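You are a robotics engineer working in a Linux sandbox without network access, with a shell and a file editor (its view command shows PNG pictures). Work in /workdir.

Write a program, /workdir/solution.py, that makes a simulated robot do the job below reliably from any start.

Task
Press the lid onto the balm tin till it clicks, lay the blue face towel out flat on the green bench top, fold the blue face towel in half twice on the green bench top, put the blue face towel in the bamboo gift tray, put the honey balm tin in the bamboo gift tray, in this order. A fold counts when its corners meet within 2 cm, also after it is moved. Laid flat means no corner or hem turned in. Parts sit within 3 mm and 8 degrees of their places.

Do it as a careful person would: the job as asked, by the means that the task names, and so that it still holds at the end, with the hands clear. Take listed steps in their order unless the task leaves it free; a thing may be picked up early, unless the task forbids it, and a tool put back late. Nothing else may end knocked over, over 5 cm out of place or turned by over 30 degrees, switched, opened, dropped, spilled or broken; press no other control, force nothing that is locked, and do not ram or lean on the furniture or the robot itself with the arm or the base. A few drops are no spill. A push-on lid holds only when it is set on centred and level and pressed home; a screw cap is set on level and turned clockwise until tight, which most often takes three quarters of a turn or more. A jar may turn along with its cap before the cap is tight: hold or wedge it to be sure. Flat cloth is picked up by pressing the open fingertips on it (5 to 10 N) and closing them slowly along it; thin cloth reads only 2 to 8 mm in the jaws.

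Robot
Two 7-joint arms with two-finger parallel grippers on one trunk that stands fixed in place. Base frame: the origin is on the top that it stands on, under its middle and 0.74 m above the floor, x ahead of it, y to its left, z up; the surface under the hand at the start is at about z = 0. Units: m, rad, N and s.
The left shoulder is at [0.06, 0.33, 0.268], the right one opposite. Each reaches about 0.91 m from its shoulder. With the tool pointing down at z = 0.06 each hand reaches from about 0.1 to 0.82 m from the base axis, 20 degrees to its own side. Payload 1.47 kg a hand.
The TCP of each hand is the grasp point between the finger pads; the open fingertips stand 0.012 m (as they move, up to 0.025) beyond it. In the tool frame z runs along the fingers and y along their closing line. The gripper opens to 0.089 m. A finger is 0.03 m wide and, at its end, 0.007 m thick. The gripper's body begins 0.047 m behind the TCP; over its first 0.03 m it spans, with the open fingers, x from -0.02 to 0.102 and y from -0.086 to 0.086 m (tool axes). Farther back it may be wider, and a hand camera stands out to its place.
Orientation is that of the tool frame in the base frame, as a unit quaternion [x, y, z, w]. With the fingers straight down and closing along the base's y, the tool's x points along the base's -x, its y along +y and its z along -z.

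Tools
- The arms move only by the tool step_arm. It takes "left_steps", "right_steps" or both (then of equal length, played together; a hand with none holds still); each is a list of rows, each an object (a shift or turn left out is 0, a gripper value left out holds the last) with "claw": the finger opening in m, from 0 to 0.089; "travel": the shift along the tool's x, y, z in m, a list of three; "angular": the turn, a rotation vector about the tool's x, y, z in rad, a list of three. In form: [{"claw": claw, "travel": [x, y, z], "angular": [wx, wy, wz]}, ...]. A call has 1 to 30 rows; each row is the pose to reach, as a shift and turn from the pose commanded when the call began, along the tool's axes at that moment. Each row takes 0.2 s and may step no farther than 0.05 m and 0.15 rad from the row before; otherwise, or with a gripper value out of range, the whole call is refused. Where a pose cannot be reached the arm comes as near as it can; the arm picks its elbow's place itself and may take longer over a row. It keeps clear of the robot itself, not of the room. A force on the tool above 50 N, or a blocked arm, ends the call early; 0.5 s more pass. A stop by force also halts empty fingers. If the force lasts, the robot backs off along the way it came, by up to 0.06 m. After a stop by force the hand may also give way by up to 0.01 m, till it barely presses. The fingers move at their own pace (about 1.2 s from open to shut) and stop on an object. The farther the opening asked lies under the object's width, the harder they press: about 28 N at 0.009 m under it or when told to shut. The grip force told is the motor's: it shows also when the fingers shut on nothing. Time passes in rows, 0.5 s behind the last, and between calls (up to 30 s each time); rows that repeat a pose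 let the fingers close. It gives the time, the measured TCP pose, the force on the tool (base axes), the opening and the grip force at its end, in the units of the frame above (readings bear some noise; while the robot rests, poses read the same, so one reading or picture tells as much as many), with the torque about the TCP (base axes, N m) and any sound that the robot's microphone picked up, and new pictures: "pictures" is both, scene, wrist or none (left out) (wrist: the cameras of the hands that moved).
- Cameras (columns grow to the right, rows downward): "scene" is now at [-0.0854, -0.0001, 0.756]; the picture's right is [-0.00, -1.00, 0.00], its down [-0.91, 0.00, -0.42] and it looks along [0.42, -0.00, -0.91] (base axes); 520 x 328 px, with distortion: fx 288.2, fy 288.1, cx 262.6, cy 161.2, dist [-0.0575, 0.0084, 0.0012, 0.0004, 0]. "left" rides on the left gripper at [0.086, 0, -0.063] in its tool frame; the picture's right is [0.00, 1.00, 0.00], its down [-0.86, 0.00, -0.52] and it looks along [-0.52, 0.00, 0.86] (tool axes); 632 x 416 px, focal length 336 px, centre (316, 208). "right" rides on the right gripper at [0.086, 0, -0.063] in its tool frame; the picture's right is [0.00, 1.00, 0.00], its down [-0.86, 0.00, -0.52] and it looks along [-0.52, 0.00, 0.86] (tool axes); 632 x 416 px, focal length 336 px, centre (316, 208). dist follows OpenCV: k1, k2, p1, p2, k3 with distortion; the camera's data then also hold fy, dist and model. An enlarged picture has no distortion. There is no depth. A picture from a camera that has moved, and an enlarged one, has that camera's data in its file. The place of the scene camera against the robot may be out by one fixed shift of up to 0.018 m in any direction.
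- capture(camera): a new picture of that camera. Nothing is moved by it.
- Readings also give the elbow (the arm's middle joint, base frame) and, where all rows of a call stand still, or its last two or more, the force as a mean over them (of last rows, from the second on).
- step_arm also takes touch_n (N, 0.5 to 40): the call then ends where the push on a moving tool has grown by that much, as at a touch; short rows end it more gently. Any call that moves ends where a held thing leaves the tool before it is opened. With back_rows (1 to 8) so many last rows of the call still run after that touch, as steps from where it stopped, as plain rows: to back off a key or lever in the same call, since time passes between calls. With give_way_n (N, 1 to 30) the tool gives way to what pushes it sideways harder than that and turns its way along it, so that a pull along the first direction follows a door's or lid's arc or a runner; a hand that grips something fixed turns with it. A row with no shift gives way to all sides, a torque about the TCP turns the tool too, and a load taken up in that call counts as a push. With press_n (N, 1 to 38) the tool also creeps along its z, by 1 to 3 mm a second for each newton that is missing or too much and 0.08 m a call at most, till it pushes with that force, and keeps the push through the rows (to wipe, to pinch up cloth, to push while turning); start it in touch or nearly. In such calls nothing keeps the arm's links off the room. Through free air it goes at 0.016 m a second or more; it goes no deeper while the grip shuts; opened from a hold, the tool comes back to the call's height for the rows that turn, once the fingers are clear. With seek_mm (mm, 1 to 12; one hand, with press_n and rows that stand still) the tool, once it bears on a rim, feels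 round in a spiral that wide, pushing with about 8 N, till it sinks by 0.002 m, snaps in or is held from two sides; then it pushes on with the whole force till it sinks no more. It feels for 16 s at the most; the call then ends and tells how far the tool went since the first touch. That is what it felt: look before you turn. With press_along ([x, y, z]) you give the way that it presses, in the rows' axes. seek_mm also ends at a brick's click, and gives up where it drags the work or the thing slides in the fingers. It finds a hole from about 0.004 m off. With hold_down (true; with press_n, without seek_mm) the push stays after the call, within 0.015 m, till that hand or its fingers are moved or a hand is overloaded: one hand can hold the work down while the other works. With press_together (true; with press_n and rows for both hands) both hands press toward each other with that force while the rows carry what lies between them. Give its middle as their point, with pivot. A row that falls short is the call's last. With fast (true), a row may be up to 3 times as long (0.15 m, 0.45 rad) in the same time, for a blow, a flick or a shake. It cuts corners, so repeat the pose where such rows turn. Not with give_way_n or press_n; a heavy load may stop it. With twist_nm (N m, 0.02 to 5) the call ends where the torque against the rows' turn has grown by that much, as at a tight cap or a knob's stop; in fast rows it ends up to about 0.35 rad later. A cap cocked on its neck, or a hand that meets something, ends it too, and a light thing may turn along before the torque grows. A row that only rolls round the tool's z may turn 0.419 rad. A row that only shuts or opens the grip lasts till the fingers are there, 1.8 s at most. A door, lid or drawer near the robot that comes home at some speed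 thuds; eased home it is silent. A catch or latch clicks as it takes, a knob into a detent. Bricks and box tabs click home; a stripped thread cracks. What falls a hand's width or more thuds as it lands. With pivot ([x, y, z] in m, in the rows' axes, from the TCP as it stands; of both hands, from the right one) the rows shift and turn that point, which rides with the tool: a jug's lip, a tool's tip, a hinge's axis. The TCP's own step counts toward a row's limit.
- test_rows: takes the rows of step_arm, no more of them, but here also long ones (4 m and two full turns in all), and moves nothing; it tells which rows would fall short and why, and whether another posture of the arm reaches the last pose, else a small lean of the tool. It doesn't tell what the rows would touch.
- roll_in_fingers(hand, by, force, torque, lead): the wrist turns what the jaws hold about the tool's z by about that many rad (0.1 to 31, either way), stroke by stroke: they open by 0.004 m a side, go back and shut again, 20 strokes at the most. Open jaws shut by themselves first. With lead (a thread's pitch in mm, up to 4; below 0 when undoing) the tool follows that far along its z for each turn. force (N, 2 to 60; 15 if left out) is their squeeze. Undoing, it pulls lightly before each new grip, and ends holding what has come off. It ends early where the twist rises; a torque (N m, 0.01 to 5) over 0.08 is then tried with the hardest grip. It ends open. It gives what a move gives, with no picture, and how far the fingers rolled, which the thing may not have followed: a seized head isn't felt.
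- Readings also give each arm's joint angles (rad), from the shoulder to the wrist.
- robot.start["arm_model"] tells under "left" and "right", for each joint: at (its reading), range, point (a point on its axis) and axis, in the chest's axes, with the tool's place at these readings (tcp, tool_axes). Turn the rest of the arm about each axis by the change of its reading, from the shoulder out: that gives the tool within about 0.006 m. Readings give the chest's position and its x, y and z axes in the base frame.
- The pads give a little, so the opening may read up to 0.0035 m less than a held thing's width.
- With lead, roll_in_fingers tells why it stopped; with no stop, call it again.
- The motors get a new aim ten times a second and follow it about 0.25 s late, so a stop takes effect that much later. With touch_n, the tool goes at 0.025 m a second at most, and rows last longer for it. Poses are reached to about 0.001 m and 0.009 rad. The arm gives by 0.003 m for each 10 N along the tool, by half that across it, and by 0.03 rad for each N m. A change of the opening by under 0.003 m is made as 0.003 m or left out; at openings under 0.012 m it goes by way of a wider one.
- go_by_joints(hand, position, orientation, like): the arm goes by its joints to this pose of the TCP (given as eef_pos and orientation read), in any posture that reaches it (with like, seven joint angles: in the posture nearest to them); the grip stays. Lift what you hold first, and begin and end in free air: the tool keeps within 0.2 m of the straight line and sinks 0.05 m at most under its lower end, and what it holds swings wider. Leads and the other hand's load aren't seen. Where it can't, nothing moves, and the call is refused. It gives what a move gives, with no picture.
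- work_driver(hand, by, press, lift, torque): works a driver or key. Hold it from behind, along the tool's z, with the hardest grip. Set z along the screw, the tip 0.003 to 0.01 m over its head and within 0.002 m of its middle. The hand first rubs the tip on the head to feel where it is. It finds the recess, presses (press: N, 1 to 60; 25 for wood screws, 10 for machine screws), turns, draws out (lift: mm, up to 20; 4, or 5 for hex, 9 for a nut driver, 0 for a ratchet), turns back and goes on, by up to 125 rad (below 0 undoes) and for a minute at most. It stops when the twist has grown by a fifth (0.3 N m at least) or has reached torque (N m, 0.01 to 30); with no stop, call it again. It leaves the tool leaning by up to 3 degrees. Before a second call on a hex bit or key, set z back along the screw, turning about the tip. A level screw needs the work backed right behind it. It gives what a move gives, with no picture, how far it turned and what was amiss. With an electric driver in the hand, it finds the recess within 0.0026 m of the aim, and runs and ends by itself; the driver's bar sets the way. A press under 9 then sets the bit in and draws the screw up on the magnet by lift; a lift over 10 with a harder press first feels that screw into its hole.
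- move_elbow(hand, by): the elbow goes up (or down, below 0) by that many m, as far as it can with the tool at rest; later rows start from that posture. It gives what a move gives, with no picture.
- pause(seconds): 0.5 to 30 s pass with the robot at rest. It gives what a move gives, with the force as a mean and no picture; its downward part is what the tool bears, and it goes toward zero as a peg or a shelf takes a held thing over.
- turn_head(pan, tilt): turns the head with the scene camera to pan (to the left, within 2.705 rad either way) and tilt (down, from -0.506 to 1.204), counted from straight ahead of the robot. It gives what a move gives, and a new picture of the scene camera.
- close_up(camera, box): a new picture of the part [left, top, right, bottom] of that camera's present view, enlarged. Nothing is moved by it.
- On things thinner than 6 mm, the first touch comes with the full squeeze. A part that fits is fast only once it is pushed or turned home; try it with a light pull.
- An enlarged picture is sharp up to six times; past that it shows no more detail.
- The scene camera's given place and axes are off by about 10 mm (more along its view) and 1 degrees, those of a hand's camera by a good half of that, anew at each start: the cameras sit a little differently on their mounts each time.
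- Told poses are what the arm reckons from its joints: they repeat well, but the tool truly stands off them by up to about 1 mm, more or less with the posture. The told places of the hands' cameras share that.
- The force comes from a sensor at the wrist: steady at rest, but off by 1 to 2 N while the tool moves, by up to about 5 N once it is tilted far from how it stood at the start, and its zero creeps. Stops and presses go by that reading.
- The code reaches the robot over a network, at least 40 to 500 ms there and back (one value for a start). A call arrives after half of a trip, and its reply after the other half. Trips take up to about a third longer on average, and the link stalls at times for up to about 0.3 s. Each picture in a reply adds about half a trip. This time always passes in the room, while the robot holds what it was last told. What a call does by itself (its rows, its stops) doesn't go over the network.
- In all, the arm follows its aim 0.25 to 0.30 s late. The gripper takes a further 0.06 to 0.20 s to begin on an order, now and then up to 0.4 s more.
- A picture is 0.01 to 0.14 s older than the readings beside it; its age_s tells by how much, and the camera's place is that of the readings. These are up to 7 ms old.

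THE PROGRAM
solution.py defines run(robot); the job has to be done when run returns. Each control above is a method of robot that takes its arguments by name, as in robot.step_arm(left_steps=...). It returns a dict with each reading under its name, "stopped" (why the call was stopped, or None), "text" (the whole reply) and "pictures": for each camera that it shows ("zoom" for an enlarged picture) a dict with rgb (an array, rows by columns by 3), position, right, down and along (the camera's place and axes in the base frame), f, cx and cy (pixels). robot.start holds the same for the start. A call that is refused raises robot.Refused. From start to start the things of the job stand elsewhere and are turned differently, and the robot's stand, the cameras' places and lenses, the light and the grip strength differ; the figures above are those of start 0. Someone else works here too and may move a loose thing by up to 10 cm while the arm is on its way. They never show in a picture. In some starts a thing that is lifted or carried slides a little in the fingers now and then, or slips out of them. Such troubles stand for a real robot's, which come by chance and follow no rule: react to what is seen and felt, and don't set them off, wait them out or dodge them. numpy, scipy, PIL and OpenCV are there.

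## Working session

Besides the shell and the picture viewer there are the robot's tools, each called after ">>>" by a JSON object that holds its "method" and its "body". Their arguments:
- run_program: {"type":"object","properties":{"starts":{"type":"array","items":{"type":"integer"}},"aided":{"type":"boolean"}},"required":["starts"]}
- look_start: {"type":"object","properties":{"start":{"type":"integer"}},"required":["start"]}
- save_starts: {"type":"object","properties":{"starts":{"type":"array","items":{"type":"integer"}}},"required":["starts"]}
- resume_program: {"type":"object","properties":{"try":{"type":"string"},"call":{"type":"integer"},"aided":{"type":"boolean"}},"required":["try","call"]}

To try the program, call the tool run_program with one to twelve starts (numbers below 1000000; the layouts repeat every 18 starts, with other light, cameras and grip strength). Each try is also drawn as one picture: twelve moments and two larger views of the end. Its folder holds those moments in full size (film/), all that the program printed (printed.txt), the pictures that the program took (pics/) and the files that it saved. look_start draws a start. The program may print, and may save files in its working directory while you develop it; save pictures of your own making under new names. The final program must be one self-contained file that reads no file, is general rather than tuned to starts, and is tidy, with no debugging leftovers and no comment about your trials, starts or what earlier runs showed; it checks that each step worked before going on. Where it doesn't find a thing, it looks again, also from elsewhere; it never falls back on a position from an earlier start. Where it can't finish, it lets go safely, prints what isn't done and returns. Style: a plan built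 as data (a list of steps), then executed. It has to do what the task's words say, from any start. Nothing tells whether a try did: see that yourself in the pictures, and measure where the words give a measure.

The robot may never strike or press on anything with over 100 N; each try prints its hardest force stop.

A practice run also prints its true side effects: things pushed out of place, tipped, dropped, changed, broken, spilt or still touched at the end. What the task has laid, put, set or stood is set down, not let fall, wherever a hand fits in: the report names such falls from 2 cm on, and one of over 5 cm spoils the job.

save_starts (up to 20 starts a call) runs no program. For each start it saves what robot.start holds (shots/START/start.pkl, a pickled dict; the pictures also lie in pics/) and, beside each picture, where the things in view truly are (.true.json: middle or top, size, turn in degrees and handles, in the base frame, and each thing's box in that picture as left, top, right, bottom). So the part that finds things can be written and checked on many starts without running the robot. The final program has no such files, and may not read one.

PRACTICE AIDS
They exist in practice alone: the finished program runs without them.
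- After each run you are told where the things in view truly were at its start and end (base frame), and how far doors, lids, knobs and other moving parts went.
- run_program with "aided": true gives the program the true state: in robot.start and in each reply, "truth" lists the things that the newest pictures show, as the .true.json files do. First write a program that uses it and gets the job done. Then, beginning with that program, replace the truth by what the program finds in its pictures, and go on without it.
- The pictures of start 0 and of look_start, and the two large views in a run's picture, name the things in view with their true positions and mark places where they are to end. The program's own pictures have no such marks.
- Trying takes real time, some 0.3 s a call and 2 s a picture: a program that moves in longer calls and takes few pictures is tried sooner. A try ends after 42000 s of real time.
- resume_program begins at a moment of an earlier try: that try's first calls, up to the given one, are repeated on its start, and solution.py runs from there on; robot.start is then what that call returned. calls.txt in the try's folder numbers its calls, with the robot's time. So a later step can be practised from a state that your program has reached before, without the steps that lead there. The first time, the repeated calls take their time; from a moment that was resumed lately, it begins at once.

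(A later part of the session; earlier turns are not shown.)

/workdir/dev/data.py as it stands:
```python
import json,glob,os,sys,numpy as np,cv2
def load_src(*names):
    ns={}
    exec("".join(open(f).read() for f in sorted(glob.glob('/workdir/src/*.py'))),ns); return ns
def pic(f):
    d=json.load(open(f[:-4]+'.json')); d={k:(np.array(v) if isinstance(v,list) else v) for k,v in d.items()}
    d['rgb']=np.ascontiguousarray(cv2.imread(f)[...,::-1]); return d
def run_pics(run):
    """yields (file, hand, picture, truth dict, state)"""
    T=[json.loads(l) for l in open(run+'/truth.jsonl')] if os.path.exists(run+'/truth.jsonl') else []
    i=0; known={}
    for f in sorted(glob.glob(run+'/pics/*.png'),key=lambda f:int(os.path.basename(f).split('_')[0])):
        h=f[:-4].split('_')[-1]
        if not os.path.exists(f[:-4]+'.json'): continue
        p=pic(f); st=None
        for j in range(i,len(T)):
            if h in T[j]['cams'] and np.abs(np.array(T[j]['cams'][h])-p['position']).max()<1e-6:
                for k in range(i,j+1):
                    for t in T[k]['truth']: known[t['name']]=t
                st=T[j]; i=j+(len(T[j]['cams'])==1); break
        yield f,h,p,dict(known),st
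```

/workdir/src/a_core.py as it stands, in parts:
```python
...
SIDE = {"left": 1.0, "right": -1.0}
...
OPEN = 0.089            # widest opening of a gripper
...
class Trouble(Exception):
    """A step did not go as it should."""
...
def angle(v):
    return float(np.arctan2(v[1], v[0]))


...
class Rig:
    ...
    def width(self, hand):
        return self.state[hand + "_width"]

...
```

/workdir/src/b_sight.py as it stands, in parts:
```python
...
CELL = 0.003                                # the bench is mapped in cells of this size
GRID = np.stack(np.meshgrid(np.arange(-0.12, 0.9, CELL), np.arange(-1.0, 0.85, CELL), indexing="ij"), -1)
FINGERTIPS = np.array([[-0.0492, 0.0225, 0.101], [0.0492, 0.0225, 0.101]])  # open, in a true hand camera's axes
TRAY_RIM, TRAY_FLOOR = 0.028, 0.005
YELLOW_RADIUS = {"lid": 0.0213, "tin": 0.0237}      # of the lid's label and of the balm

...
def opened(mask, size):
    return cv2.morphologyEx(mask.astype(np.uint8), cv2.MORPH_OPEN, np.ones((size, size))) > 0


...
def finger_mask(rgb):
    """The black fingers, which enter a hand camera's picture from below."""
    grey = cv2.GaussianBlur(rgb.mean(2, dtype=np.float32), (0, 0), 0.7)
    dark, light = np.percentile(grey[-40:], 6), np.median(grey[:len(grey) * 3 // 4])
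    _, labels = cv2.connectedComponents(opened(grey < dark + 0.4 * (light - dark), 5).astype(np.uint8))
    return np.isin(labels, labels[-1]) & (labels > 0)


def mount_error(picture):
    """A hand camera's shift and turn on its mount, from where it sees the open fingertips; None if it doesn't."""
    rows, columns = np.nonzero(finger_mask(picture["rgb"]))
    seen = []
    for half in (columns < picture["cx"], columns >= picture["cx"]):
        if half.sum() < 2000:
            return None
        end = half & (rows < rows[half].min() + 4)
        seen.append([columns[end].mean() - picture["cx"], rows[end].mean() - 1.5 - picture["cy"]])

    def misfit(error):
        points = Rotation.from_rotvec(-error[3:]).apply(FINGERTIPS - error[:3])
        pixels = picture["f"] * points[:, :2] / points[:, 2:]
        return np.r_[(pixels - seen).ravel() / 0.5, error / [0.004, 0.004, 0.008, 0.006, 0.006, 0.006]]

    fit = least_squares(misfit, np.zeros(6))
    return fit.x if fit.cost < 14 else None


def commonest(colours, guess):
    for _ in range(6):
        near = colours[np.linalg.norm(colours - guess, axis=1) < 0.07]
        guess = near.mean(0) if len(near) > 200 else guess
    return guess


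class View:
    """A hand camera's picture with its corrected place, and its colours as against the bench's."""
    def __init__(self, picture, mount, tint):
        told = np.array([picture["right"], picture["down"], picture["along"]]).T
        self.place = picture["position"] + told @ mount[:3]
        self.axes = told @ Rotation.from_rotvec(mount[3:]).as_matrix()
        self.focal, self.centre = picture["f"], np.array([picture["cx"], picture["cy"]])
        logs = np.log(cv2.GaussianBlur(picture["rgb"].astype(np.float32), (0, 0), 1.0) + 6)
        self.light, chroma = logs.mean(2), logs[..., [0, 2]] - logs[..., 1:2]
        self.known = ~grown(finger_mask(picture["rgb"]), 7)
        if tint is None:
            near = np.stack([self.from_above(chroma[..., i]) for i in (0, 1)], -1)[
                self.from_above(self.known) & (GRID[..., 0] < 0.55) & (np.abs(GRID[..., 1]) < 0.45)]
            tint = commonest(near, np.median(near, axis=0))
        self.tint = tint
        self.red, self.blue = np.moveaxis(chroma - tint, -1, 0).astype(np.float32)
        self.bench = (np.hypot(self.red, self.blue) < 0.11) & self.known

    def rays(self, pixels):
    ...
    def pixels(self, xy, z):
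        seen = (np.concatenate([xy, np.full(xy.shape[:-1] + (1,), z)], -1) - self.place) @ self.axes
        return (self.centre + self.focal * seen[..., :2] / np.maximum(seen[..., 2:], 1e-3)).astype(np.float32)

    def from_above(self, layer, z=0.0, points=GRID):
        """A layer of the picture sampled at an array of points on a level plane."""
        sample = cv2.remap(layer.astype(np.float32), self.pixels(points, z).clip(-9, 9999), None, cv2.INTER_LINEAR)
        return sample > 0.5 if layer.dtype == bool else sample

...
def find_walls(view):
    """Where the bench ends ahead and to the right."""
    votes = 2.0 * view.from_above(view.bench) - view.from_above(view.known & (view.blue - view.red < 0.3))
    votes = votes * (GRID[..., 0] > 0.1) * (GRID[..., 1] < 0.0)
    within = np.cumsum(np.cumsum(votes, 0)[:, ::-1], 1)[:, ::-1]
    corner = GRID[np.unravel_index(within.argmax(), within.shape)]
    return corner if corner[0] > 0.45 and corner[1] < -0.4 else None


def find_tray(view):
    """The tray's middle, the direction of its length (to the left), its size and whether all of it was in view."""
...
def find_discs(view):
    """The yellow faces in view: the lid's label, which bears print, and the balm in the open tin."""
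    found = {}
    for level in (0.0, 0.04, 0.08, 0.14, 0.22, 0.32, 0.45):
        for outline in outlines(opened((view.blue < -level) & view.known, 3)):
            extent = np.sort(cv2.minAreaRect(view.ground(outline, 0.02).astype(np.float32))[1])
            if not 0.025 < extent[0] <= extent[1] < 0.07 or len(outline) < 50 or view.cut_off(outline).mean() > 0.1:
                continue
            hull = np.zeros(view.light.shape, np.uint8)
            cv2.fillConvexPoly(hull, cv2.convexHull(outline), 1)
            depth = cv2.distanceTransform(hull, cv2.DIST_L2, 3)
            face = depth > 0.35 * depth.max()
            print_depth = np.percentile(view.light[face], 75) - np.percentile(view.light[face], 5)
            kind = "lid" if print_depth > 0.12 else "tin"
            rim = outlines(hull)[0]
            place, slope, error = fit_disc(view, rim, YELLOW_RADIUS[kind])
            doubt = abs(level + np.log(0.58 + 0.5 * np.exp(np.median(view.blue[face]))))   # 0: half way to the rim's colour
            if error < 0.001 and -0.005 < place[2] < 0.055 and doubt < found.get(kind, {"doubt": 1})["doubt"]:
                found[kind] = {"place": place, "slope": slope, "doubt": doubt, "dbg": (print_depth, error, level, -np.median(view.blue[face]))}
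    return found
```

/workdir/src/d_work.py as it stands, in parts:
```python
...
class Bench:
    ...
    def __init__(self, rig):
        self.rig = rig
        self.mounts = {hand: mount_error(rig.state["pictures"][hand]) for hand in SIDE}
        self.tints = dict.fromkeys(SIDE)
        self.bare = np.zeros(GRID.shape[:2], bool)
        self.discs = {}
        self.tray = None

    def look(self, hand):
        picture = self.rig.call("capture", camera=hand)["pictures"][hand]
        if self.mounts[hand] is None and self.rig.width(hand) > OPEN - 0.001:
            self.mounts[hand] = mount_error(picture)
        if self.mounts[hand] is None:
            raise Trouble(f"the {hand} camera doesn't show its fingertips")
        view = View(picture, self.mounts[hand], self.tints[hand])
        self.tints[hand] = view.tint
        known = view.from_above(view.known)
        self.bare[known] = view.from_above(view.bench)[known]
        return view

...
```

View /workdir/v/a.png

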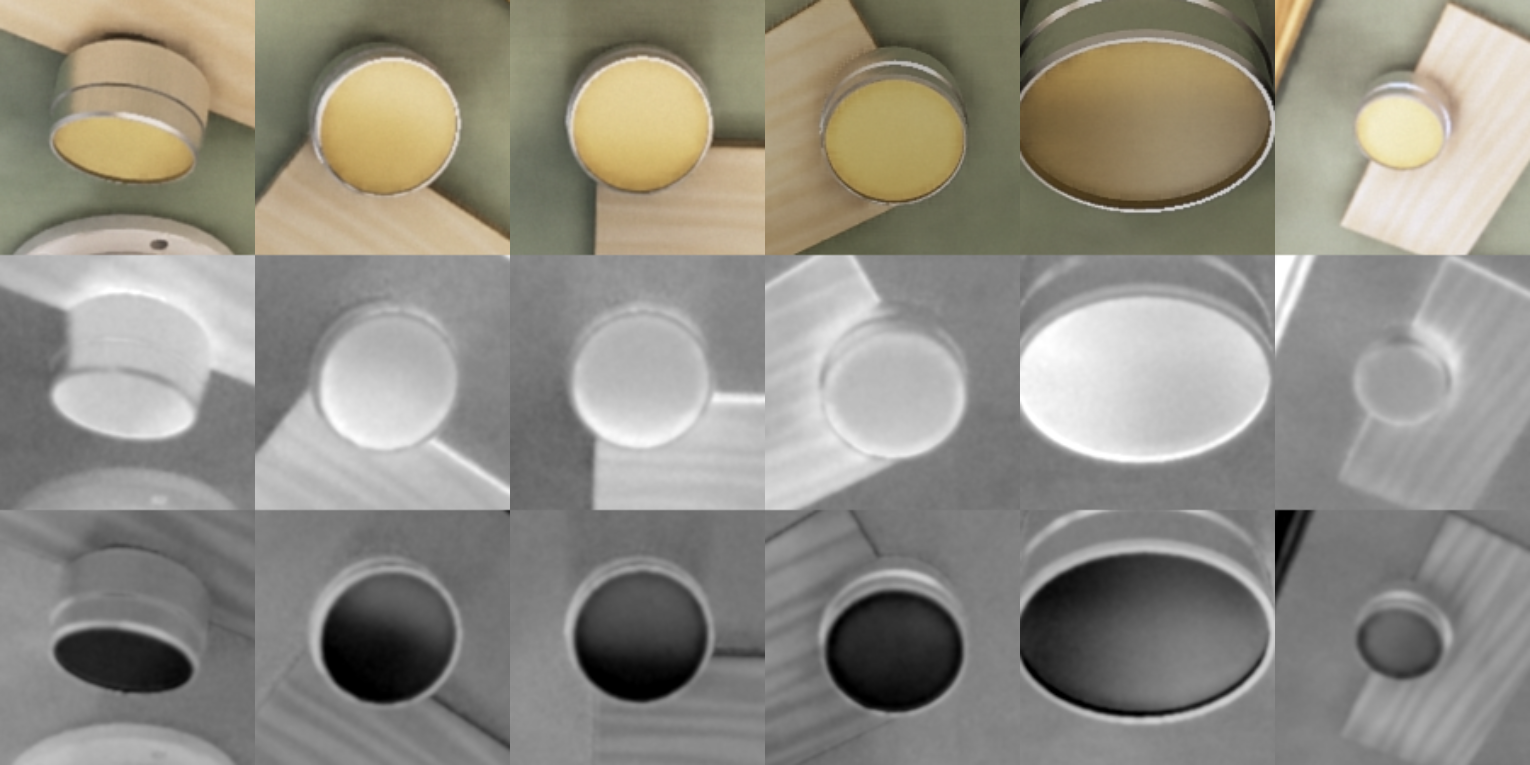

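View /workdir/v/b.png

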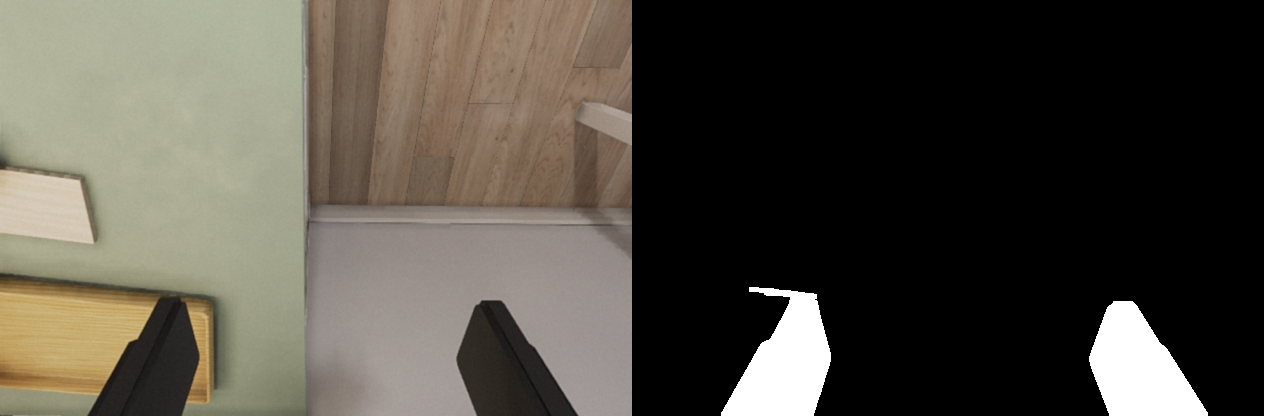

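```bash
cd /workdir; python3 - <<'EOF'
s=open('src/b_sight.py').read()
a=s.index("def mount_error"); b=s.index("def commonest")
s=s[:a]+'''def find_fingertips(picture):
    """Where a hand camera sees its open fingertips, from the picture's centre and over the focal length."""
    rows, columns = np.nonzero(opened(finger_mask(picture["rgb"]), 9))
    seen = []
    for half in (columns < picture["cx"], columns >= picture["cx"]):
        if half.sum() < 2000:
            return None
        end = half & (rows < rows[half].min() + 4)
        seen.append([columns[end].mean() - picture["cx"], rows[end].mean() - 1.5 - picture["cy"]])
    seen = np.array(seen) / picture["f"]
    return seen if abs(seen[0, 1] - seen[1, 1]) < 0.025 and 0.65 < seen[1, 0] - seen[0, 0] < 1.45 else None


def mount_error(fingertips):
    """The likeliest shift and turn of a hand camera on its mount."""
    def misfit(error):
        points = Rotation.from_rotvec(-error[3:]).apply(FINGERTIPS - error[:3])
        return np.r_[(points[:, :2] / points[:, 2:] - fingertips).ravel() / 0.0015,
                     error / [0.004, 0.004, 0.008, 0.006, 0.006, 0.006]]

    return least_squares(misfit, np.zeros(6)).x


'''+s[b:]
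s=s.replace('''        self.bench = (np.hypot(self.red, self.blue) < 0.11) & self.known
''','''        self.greenish = (np.hypot(self.red, self.blue) < 0.11) & self.known
        self.edges = np.hypot(*np.gradient(cv2.GaussianBlur(logs[..., 0], (0, 0), 1.0)))

    def bare(self):
        """The cells that show bare bench: wide stretches of its colour without an edge."""
        _, labels = cv2.connectedComponents(opened(self.greenish & (self.edges < 0.02), 3).astype(np.uint8), connectivity=4)
        labels = cv2.remap(labels.astype(np.float32), self.pixels(GRID, 0.0).clip(-9, 9999), None, cv2.INTER_NEAREST).astype(int)
        areas = np.bincount(labels.ravel()) * CELL ** 2
        return (labels > 0) & (areas[labels] > 0.017)
''')
s=s.replace("2.0 * view.from_above(view.bench)","2.0 * view.from_above(view.greenish)")
s=s.replace('''            print_depth = np.percentile(view.light[face], 75) - np.percentile(view.light[face], 5)
            kind = "lid" if print_depth > 0.12 else "tin"
''','''            strokes = cv2.morphologyEx(np.where(hull, view.light, view.light[face].min()).astype(np.float32),
                                       cv2.MORPH_BLACKHAT, np.ones((int(0.3 * depth.max()) * 2 + 1,) * 2))
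            print_depth = np.percentile(strokes[face], 90)
            kind = "lid" if print_depth > 0.06 else "tin"
''')
s=s.replace("for level in (0.0, 0.04,","for level in (-0.04, 0.0, 0.04,")
s=s.replace('{"lid": 0.0213, "tin": 0.0237}      # of the lid\'s label and of the balm','{"lid": 0.0215, "tin": 0.0235}      # of the lid\'s label and of the balm')
open('src/b_sight.py','w').write(s)
s=open('src/d_work.py').read()
s=s.replace('''        self.mounts = {hand: mount_error(rig.state["pictures"][hand]) for hand in SIDE}
''','''        self.fingertips = {hand: [] for hand in SIDE}
''')
a=s.index('        if self.mounts[hand] is None and'); b=s.index('        self.tints[hand] = view.tint')
s=s[:a]+'''        seen = find_fingertips(picture) if self.rig.width(hand) > OPEN - 0.001 else None
        if seen is not None:
            self.fingertips[hand].append(seen)
        if not self.fingertips[hand]:
            raise Trouble(f"the {hand} camera doesn't show its fingertips")
        view = View(picture, mount_error(np.median(self.fingertips[hand], axis=0)), self.tints[hand])
'''+s[b:]
s=s.replace("view.from_above(view.bench)[known]","view.bare()[known]")
open('src/d_work.py','w').write(s)
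EOF
cat >> dev/data.py <<'EOF'
def views(run, ns):
    """yields (file, hand, picture, view, truth, state), calibrated as the program would be in the end"""
    P=[x for x in run_pics(run) if x[1] in ('left','right')]
    tips={h:[] for h in ('left','right')}
    for f,h,p,T,st in P:
        if st is None or st['state'].get(h+'_width',0.089)>0.088:
            s=ns['find_fingertips'](p)
            if s is not None: tips[h].append(s)
    tints={}
    for f,h,p,T,st in P:
        if os.path.basename(f).startswith('000') or not tips[h]: continue
        v=ns['View'](p,ns['mount_error'](np.median(tips[h],axis=0)),tints.get(h)); v.first=h not in tints; tints[h]=v.tint; v.tips=np.array(tips[h])
        yield f,h,p,v,T,st
EOF
cat > dev/t_sight.py <<'EOF'
import sys; sys.path.insert(0,'/workdir/dev')
from data import *
ns=load_src(); globals().update(ns)
np.set_printoptions(precision=1,suppress=True,linewidth=200)
for run in sys.argv[1:]:
    print(run)
    for f,h,p,v,T,st in views(run,ns):
        s=os.path.basename(f)[:5]
        if v.first: s+=f" tint {v.tint*100} tips n={len(v.tips)} spread {np.ptp(v.tips,axis=0).max()*336:.1f}"
        if h=='right' and v.first:
            b=T['green bench top']['top']; s+=f" walls {(find_walls(v)-[b[0]+.3775,b[1]-.595])*1000}"
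        if h=='left':
            t=find_tray(v)
            if t and t['whole']: s+=f" tray {(t['middle']-T['bamboo gift tray']['centre'][:2])*1000} {np.degrees(angle(t['length']))-90-T['bamboo gift tray']['yaw']:.1f}"
            s+=f" h{v.place[2]:.2f}"
            for k,d in find_discs(v).items():
                t=T['balm tin lid' if k=='lid' else 'honey balm tin']
                s+=f" | {k} {(d['place']-t['centre'])*1000} t{np.degrees(np.arctan(np.linalg.norm(d['slope']))):.0f}/{t['tilt']} p{d['dbg'][0]:.2f} e{d['dbg'][1]*1000:.2f} y{d['dbg'][3]:.2f}"
        print(s)
EOF
cat > dev/t_mask.py <<'EOF'
import sys; sys.path.insert(0,'/workdir/dev')
from data import *
ns=load_src(); globals().update(ns)
rows=[]
for run in sys.argv[2:]:
    row=[]
    for k,(f,h,p,v,T,st) in enumerate(views(run,ns)):
        if str(k+1) not in sys.argv[1].split(','): continue
        top=np.dstack([v.from_above(p['rgb'][...,i]) for i in range(3)]); m=v.bare()
        top[m]=top[m]*0.5+[0,100,0]
        row.append(top.astype(np.uint8)[:290,70:][::-1,::-1])
    rows.append(np.hstack(row))
cv2.imwrite('/workdir/v/a.png',np.vstack(rows)[...,::-1])
EOF
python3 dev/t_sight.py runs/021_start2? runs/019_start11| cut -c1-200;  python3 dev/t_mask.py 1,2,6 runs/021_start2? runs/019_start11
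```

```text
runs/021_start22
003_r tint [ -5.5 -19. ] tips n=2 spread 0.9 walls [  1.5 -12. ]
008_l tint [  0.  -18.2] tips n=14 spread 1.0 tray [2. 2.] -0.3 h0.46 | lid [-2.2  0.7 -2.6] t16/14 p0.23 e0.49 y0.79 | tin [-13.1   4.5  -4.5] t24/20 p0.00 e0.87 y0.13
010_l h0.29 | lid [ 2.6 -0.3  7.2] t15/14 p0.28 e0.41 y0.79
013_l h0.29 | lid [ 2.1 -0.5  7.1] t14/14 p0.28 e0.37 y0.78
015_l h0.29 | lid [ 2.5  3.8 -0.1] t12/14 p0.25 e0.38 y0.54
018_l h0.28 | tin [-7.7 -1.   7.6] t21/20 p0.01 e0.62 y0.17
020_l h0.16 | lid [ 0.4 -0.2  8.8] t14/14 p0.31 e0.22 y0.65 | tin [-9.4 -1.1  6.3] t21/20 p0.01 e0.41 y0.24
039_l h0.20 | tin [-0.8 -2.5  5.2] t14/14 p0.00 e0.24 y0.25
041_l h0.29 | tin [ 3.2  2.  10.8] t15/14 p0.01 e0.35 y0.29 | lid [2.1 0.2 6.2] t11/12 p0.28 e0.34 y0.79
044_l h0.20 | tin [-0.7 -0.9  6.3] t14/14 p0.01 e0.21 y0.16 | lid [0.8 0.3 6.3] t12/12 p0.29 e0.30 y0.70
046_l h0.29 | tin [ 3.8  1.2 11.9] t14/14 p0.01 e0.33 y0.30 | lid [ 4.  -0.2  8.7] t13/12 p0.28 e0.36 y0.80
049_l h0.20 | tin [-1.  -0.9  4.8] t16/14 p0.01 e0.26 y0.15 | lid [2.3 1.5 7.7] t12/12 p0.30 e0.27 y0.69
051_l h0.29 | tin [ 4.3  1.2 11.9] t16/14 p0.01 e0.42 y0.29 | lid [ 1.3 -0.1  4.8] t12/12 p0.27 e0.39 y0.79
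054_l h0.20 | tin [-0.9 -0.9  5.7] t13/14 p0.00 e0.24 y0.17 | lid [1.7 0.9 7. ] t12/12 p0.29 e0.29 y0.70
056_l h0.29 | tin [ 3.6  1.4 11.3] t16/14 p0.00 e0.36 y0.29 | lid [ 2.1 -0.1  5.9] t12/12 p0.28 e0.35 y0.79
059_l h0.20 | tin [-1.  -0.6  5.5] t14/14 p0.01 e0.26 y0.15 | lid [1.3 1.2 6.9] t12/12 p0.30 e0.27 y0.69
runs/021_start24
005_r tint [ -1.6 -16.2] tips n=2 spread 1.0 walls [0.5 0. ]
010_l tint [  5.9 -21. ] tips n=10 spread 2.0 tray [3.  6.3] 0.1 h0.46 | lid [1.5 3.8 0. ] t2/0 p0.20 e0.47 y0.48 | tin [ -1.9 -13.4  -6.1] t23/21 p0.01 e0.74 y0.14
012_l h0.29 | lid [-9.7 -0.3 -6.5] t1/0 p0.15 e0.59 y0.42
015_l h0.29 | lid [-4.2  1.4 -2.3] t2/0 p0.15 e0.62 y0.42
017_l h0.29 | lid [ 3.4 -0.2  4.2] t2/0 p0.22 e0.33 y0.58
020_l h0.29 | lid [ 5.3 18.6 10.6] t2/0 p0.14 e0.53 y0.56
023_l h0.29 | lid [-11.   10.8  -8. ] t0/0 p0.15 e0.55 y0.42 | tin [ 1.1 -4.2  6.7] t22/21 p0.01 e0.43 y0.26
025_l h0.21 | tin [ 0.6 -3.   5.2] t20/21 p0.02 e0.26 y0.26
044_l h0.21 | tin [-0.5  0.2  7.6] t0/0 p0.02 e0.19 y0.28
046_l h0.16 | lid [-0.1 -2.   6.5] t1/0 p0.34 e0.19 y0.51
runs/021_start26
003_r tint [  0.1 -21.9] tips n=2 spread 0.1 walls [-1.5  2. ]
008_l tint [-1.8 -9.7] tips n=10 spread 1.8 tray [3.1 1.6] -0.1 h0.46 | lid [-4.8 -1.  -7.5] t1/0 p0.18 e0.42 y0.54 | tin [ 1.9  0.2 10.7] t5/0 p0.00 e0.56 y0.16
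010_l h0.29 | lid [-17.   -2.3  -7.9] t1/0 p0.10 e0.63 y0.44
013_l h0.29 | lid [-2.3 -0.   0.9] t2/0 p0.10 e0.67 y0.43
015_l h0.29 | lid [-3.6  4.9 -3.2] t1/0 p0.22 e0.39 y0.58 | tin [1.  1.5 8.5] t4/0 p0.00 e0.43 y0.09
018_l h0.20 | tin [-0.6  0.6  9.3] t1/0 p0.00 e0.21 y0.22
036_l h0.20 | tin [ 0.  -0.2  9.9] t2/0 p0.01 e0.20 y0.21
039_l h0.15 | lid [-0.7 -2.2  7.8] t1/0 p0.28 e0.21 y0.44
062_l h0.20 | lid [ 0.6 -2.1  7.4] t2/0 p0.28 e0.18 y0.58
064_l h0.21 | lid [ 0.5 -2.7  7.3] t1/0 p0.30 e0.20 y0.55
074_l h0.21 | lid [ 0.8 -2.   8.4] t1/0 p0.29 e0.19 y0.55
runs/019_start11
005_r tint [  9.5 -31.6] tips n=2 spread 1.1 walls [-4.5  1. ]
006_l tint [ -0.4 -22.9] tips n=8 spread 19.5 h0.34 | lid [-1.5  3.6 10.6] t12/13 p0.28 e0.51 y0.84
009_l h0.31 | lid [-7.2  1.   2.1] t13/13 p0.29 e0.53 y0.87 | tin [-1.4  0.3 13.3] t1/0 p0.01 e0.40 y0.22
011_l h0.31 | lid [-2.6  4.1  3.1] t13/13 p0.24 e0.51 y0.75 | tin [-0.4  3.1 11. ] t2/0 p0.01 e0.38 y0.16
014_l h0.20 | tin [-2.1  1.4  9.1] t1/0 p0.01 e0.21 y0.22
018_l h0.10
023_l h0.09 | tin [-2.4  2.2 10.9] t0/0 p0.02 e0.16 y0.09
027_l h0.10
032_l h0.10
036_l h0.18 | lid [-2.8 -0.4  5.2] t12/13 p0.29 e0.27 y0.86
040_l h0.08 | lid [-0.3  0.   7. ] t12/13 p0.23 e0.28 y0.60
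045_l h0.07 | lid [1.2 0.1 6.6] t1/0 p0.36 e0.18 y0.53
049_l h0.09 | lid [1.1 0.7 7. ] t0/0 p0.45 e0.13 y0.58
054_l h0.09 | lid [-0.8  0.   7. ] t0/0 p0.53 e0.14 y0.73
056_l h0.12 | lid [-0.9 -1.1  6.7] t0/0 p0.53 e0.15 y0.75
058_l h0.11 | lid [-0.7 -0.1  6.6] t0/0 p0.55 e0.15 y0.75
061_l h0.11 | lid [-1.4 -0.5  6.7] t0/0 p0.55 e0.14 y0.76
063_l h0.11 | lid [-1.  -0.4  7.3] t1/0 p0.57 e0.12 y0.74
065_l h0.09 | lid [-0.7 -0.7  7. ] t1/0 p0.50 e0.13 y0.62
069_l h0.19 | lid [-0.8  0.3  7. ] t1/0 p0.42 e0.17 y0.55
```

View /workdir/v/a.png

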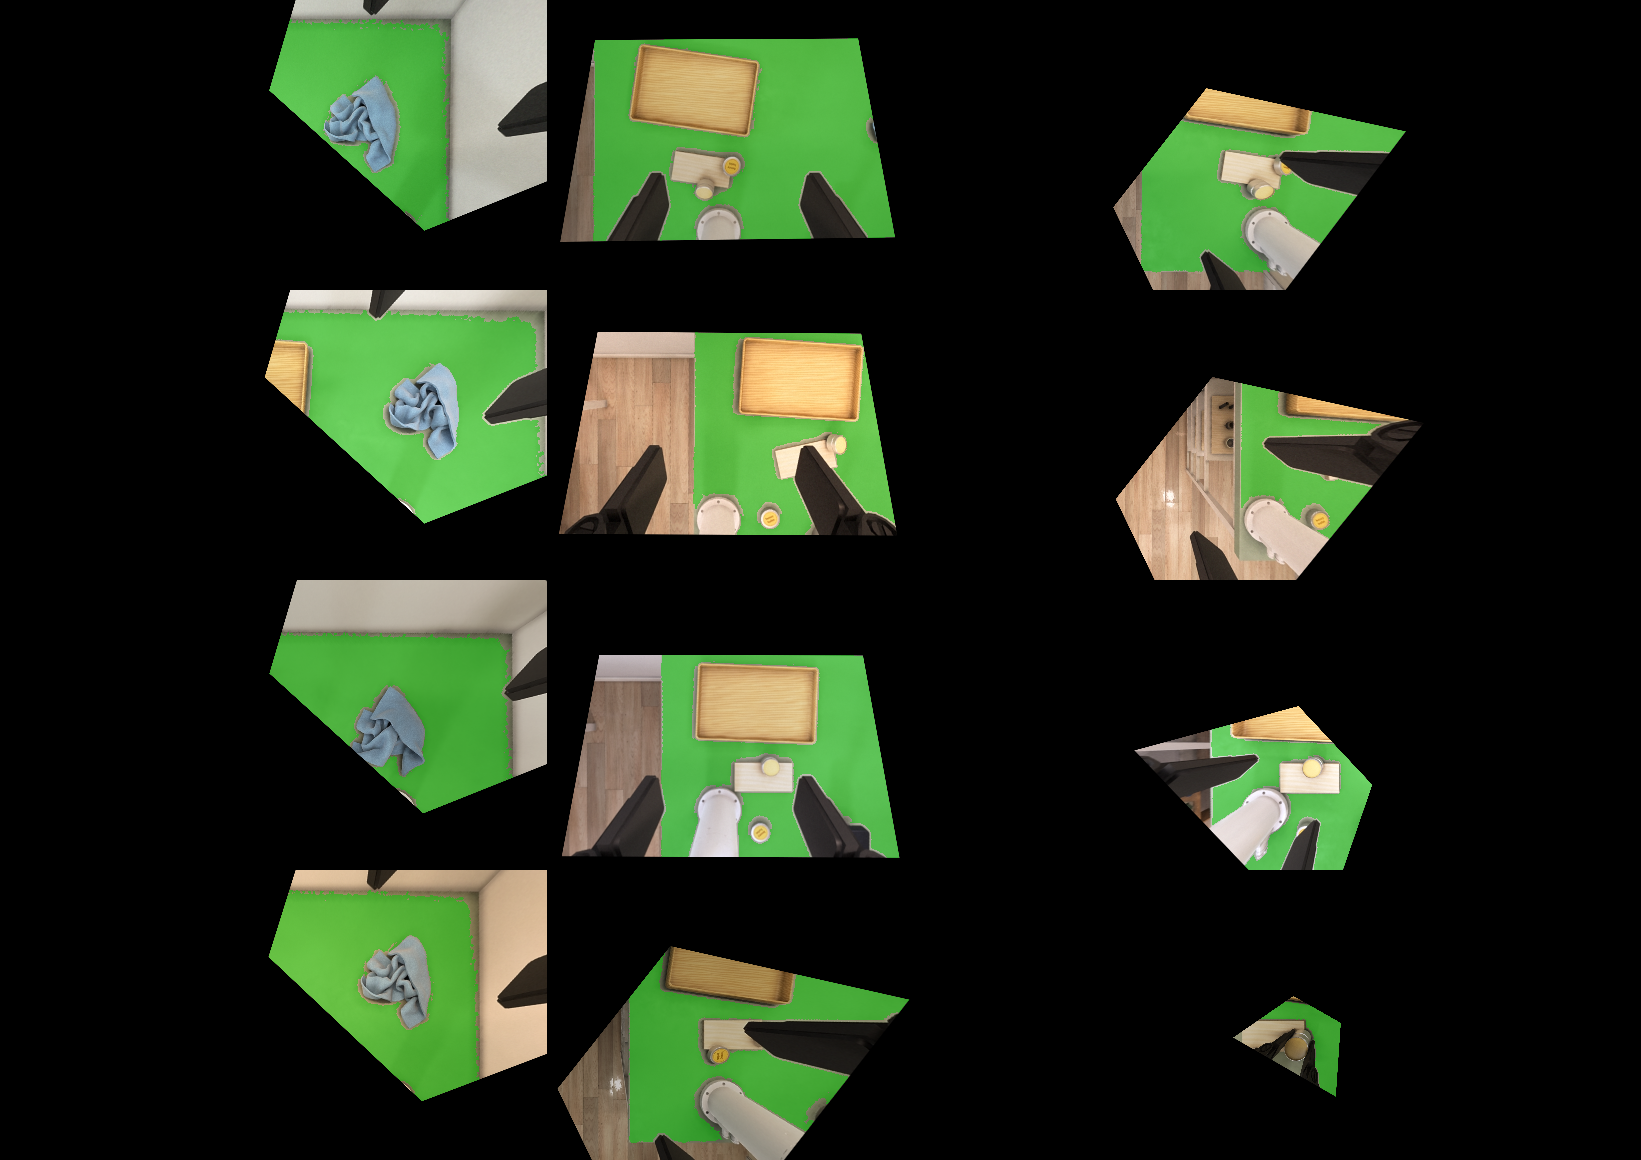

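```bash
cd /workdir && ls -la . src dev && wc -l src/*.py dev/*.py
```

```text
.:
total 80
drwxr-xr-x 10 agent agent  4096 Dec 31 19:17 .
drwxr-xr-x 22 root  root   4096 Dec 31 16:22 ..
drwxr-xr-x  2 agent agent  4096 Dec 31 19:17 __pycache__
drwxr-xr-x  2 agent agent  4096 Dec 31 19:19 dev
drwxr-xr-x  2 agent agent  4096 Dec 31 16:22 pics
drwxr-xr-x 25 agent agent  4096 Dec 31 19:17 runs
drwxr-xr-x 20 agent agent  4096 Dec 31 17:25 shots
-rw-r--r--  1 agent agent 35539 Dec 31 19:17 solution.py
drwxr-xr-x  2 agent agent  4096 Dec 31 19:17 src
drwxr-xr-x  3 agent agent  4096 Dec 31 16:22 start0
drwxr-xr-x  2 agent agent  4096 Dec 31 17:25 v

dev:
total 68
drwxr-xr-x  2 agent agent  4096 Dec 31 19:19 .
drwxr-xr-x 10 agent agent  4096 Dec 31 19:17 ..
-rwxr-xr-x  1 agent agent   190 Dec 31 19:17 build.sh
-rw-r--r--  1 agent agent  1794 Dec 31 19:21 data.py
-rw-r--r--  1 agent agent  1076 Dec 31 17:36 kin.py
-rw-r--r--  1 agent agent  3082 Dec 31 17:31 lib0.py
-rw-r--r--  1 agent agent 13173 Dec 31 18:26 lib1.py
-rw-r--r--  1 agent agent  3902 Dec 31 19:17 log.py
-rw-r--r--  1 agent agent  1062 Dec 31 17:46 t1.py
-rw-r--r--  1 agent agent   693 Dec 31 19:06 t_colour.py
-rw-r--r--  1 agent agent  1300 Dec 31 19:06 t_fing.py
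-rw-r--r--  1 agent agent   532 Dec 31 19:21 t_mask.py
-rw-r--r--  1 agent agent  1105 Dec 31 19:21 t_sight.py
-rwxr-xr-x  1 agent agent   802 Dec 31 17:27 tile.py

src:
total 44
drwxr-xr-x  2 agent agent  4096 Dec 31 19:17 .
drwxr-xr-x 10 agent agent  4096 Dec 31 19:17 ..
-rw-r--r--  1 agent agent 11540 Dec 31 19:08 a_core.py
-rw-r--r--  1 agent agent  8941 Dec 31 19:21 b_sight.py
-rw-r--r--  1 agent agent  3974 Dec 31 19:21 d_work.py
-rw-r--r--  1 agent agent  7732 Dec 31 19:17 e_tin.py
  264 src/a_core.py
  172 src/b_sight.py
   92 src/d_work.py
  161 src/e_tin.py
   34 dev/data.py
   20 dev/kin.py
   64 dev/lib0.py
  216 dev/lib1.py
   38 dev/log.py
   20 dev/t1.py
   11 dev/t_colour.py
   27 dev/t_fing.py
   13 dev/t_mask.py
   19 dev/t_sight.py
   16 dev/tile.py
 1167 total
```

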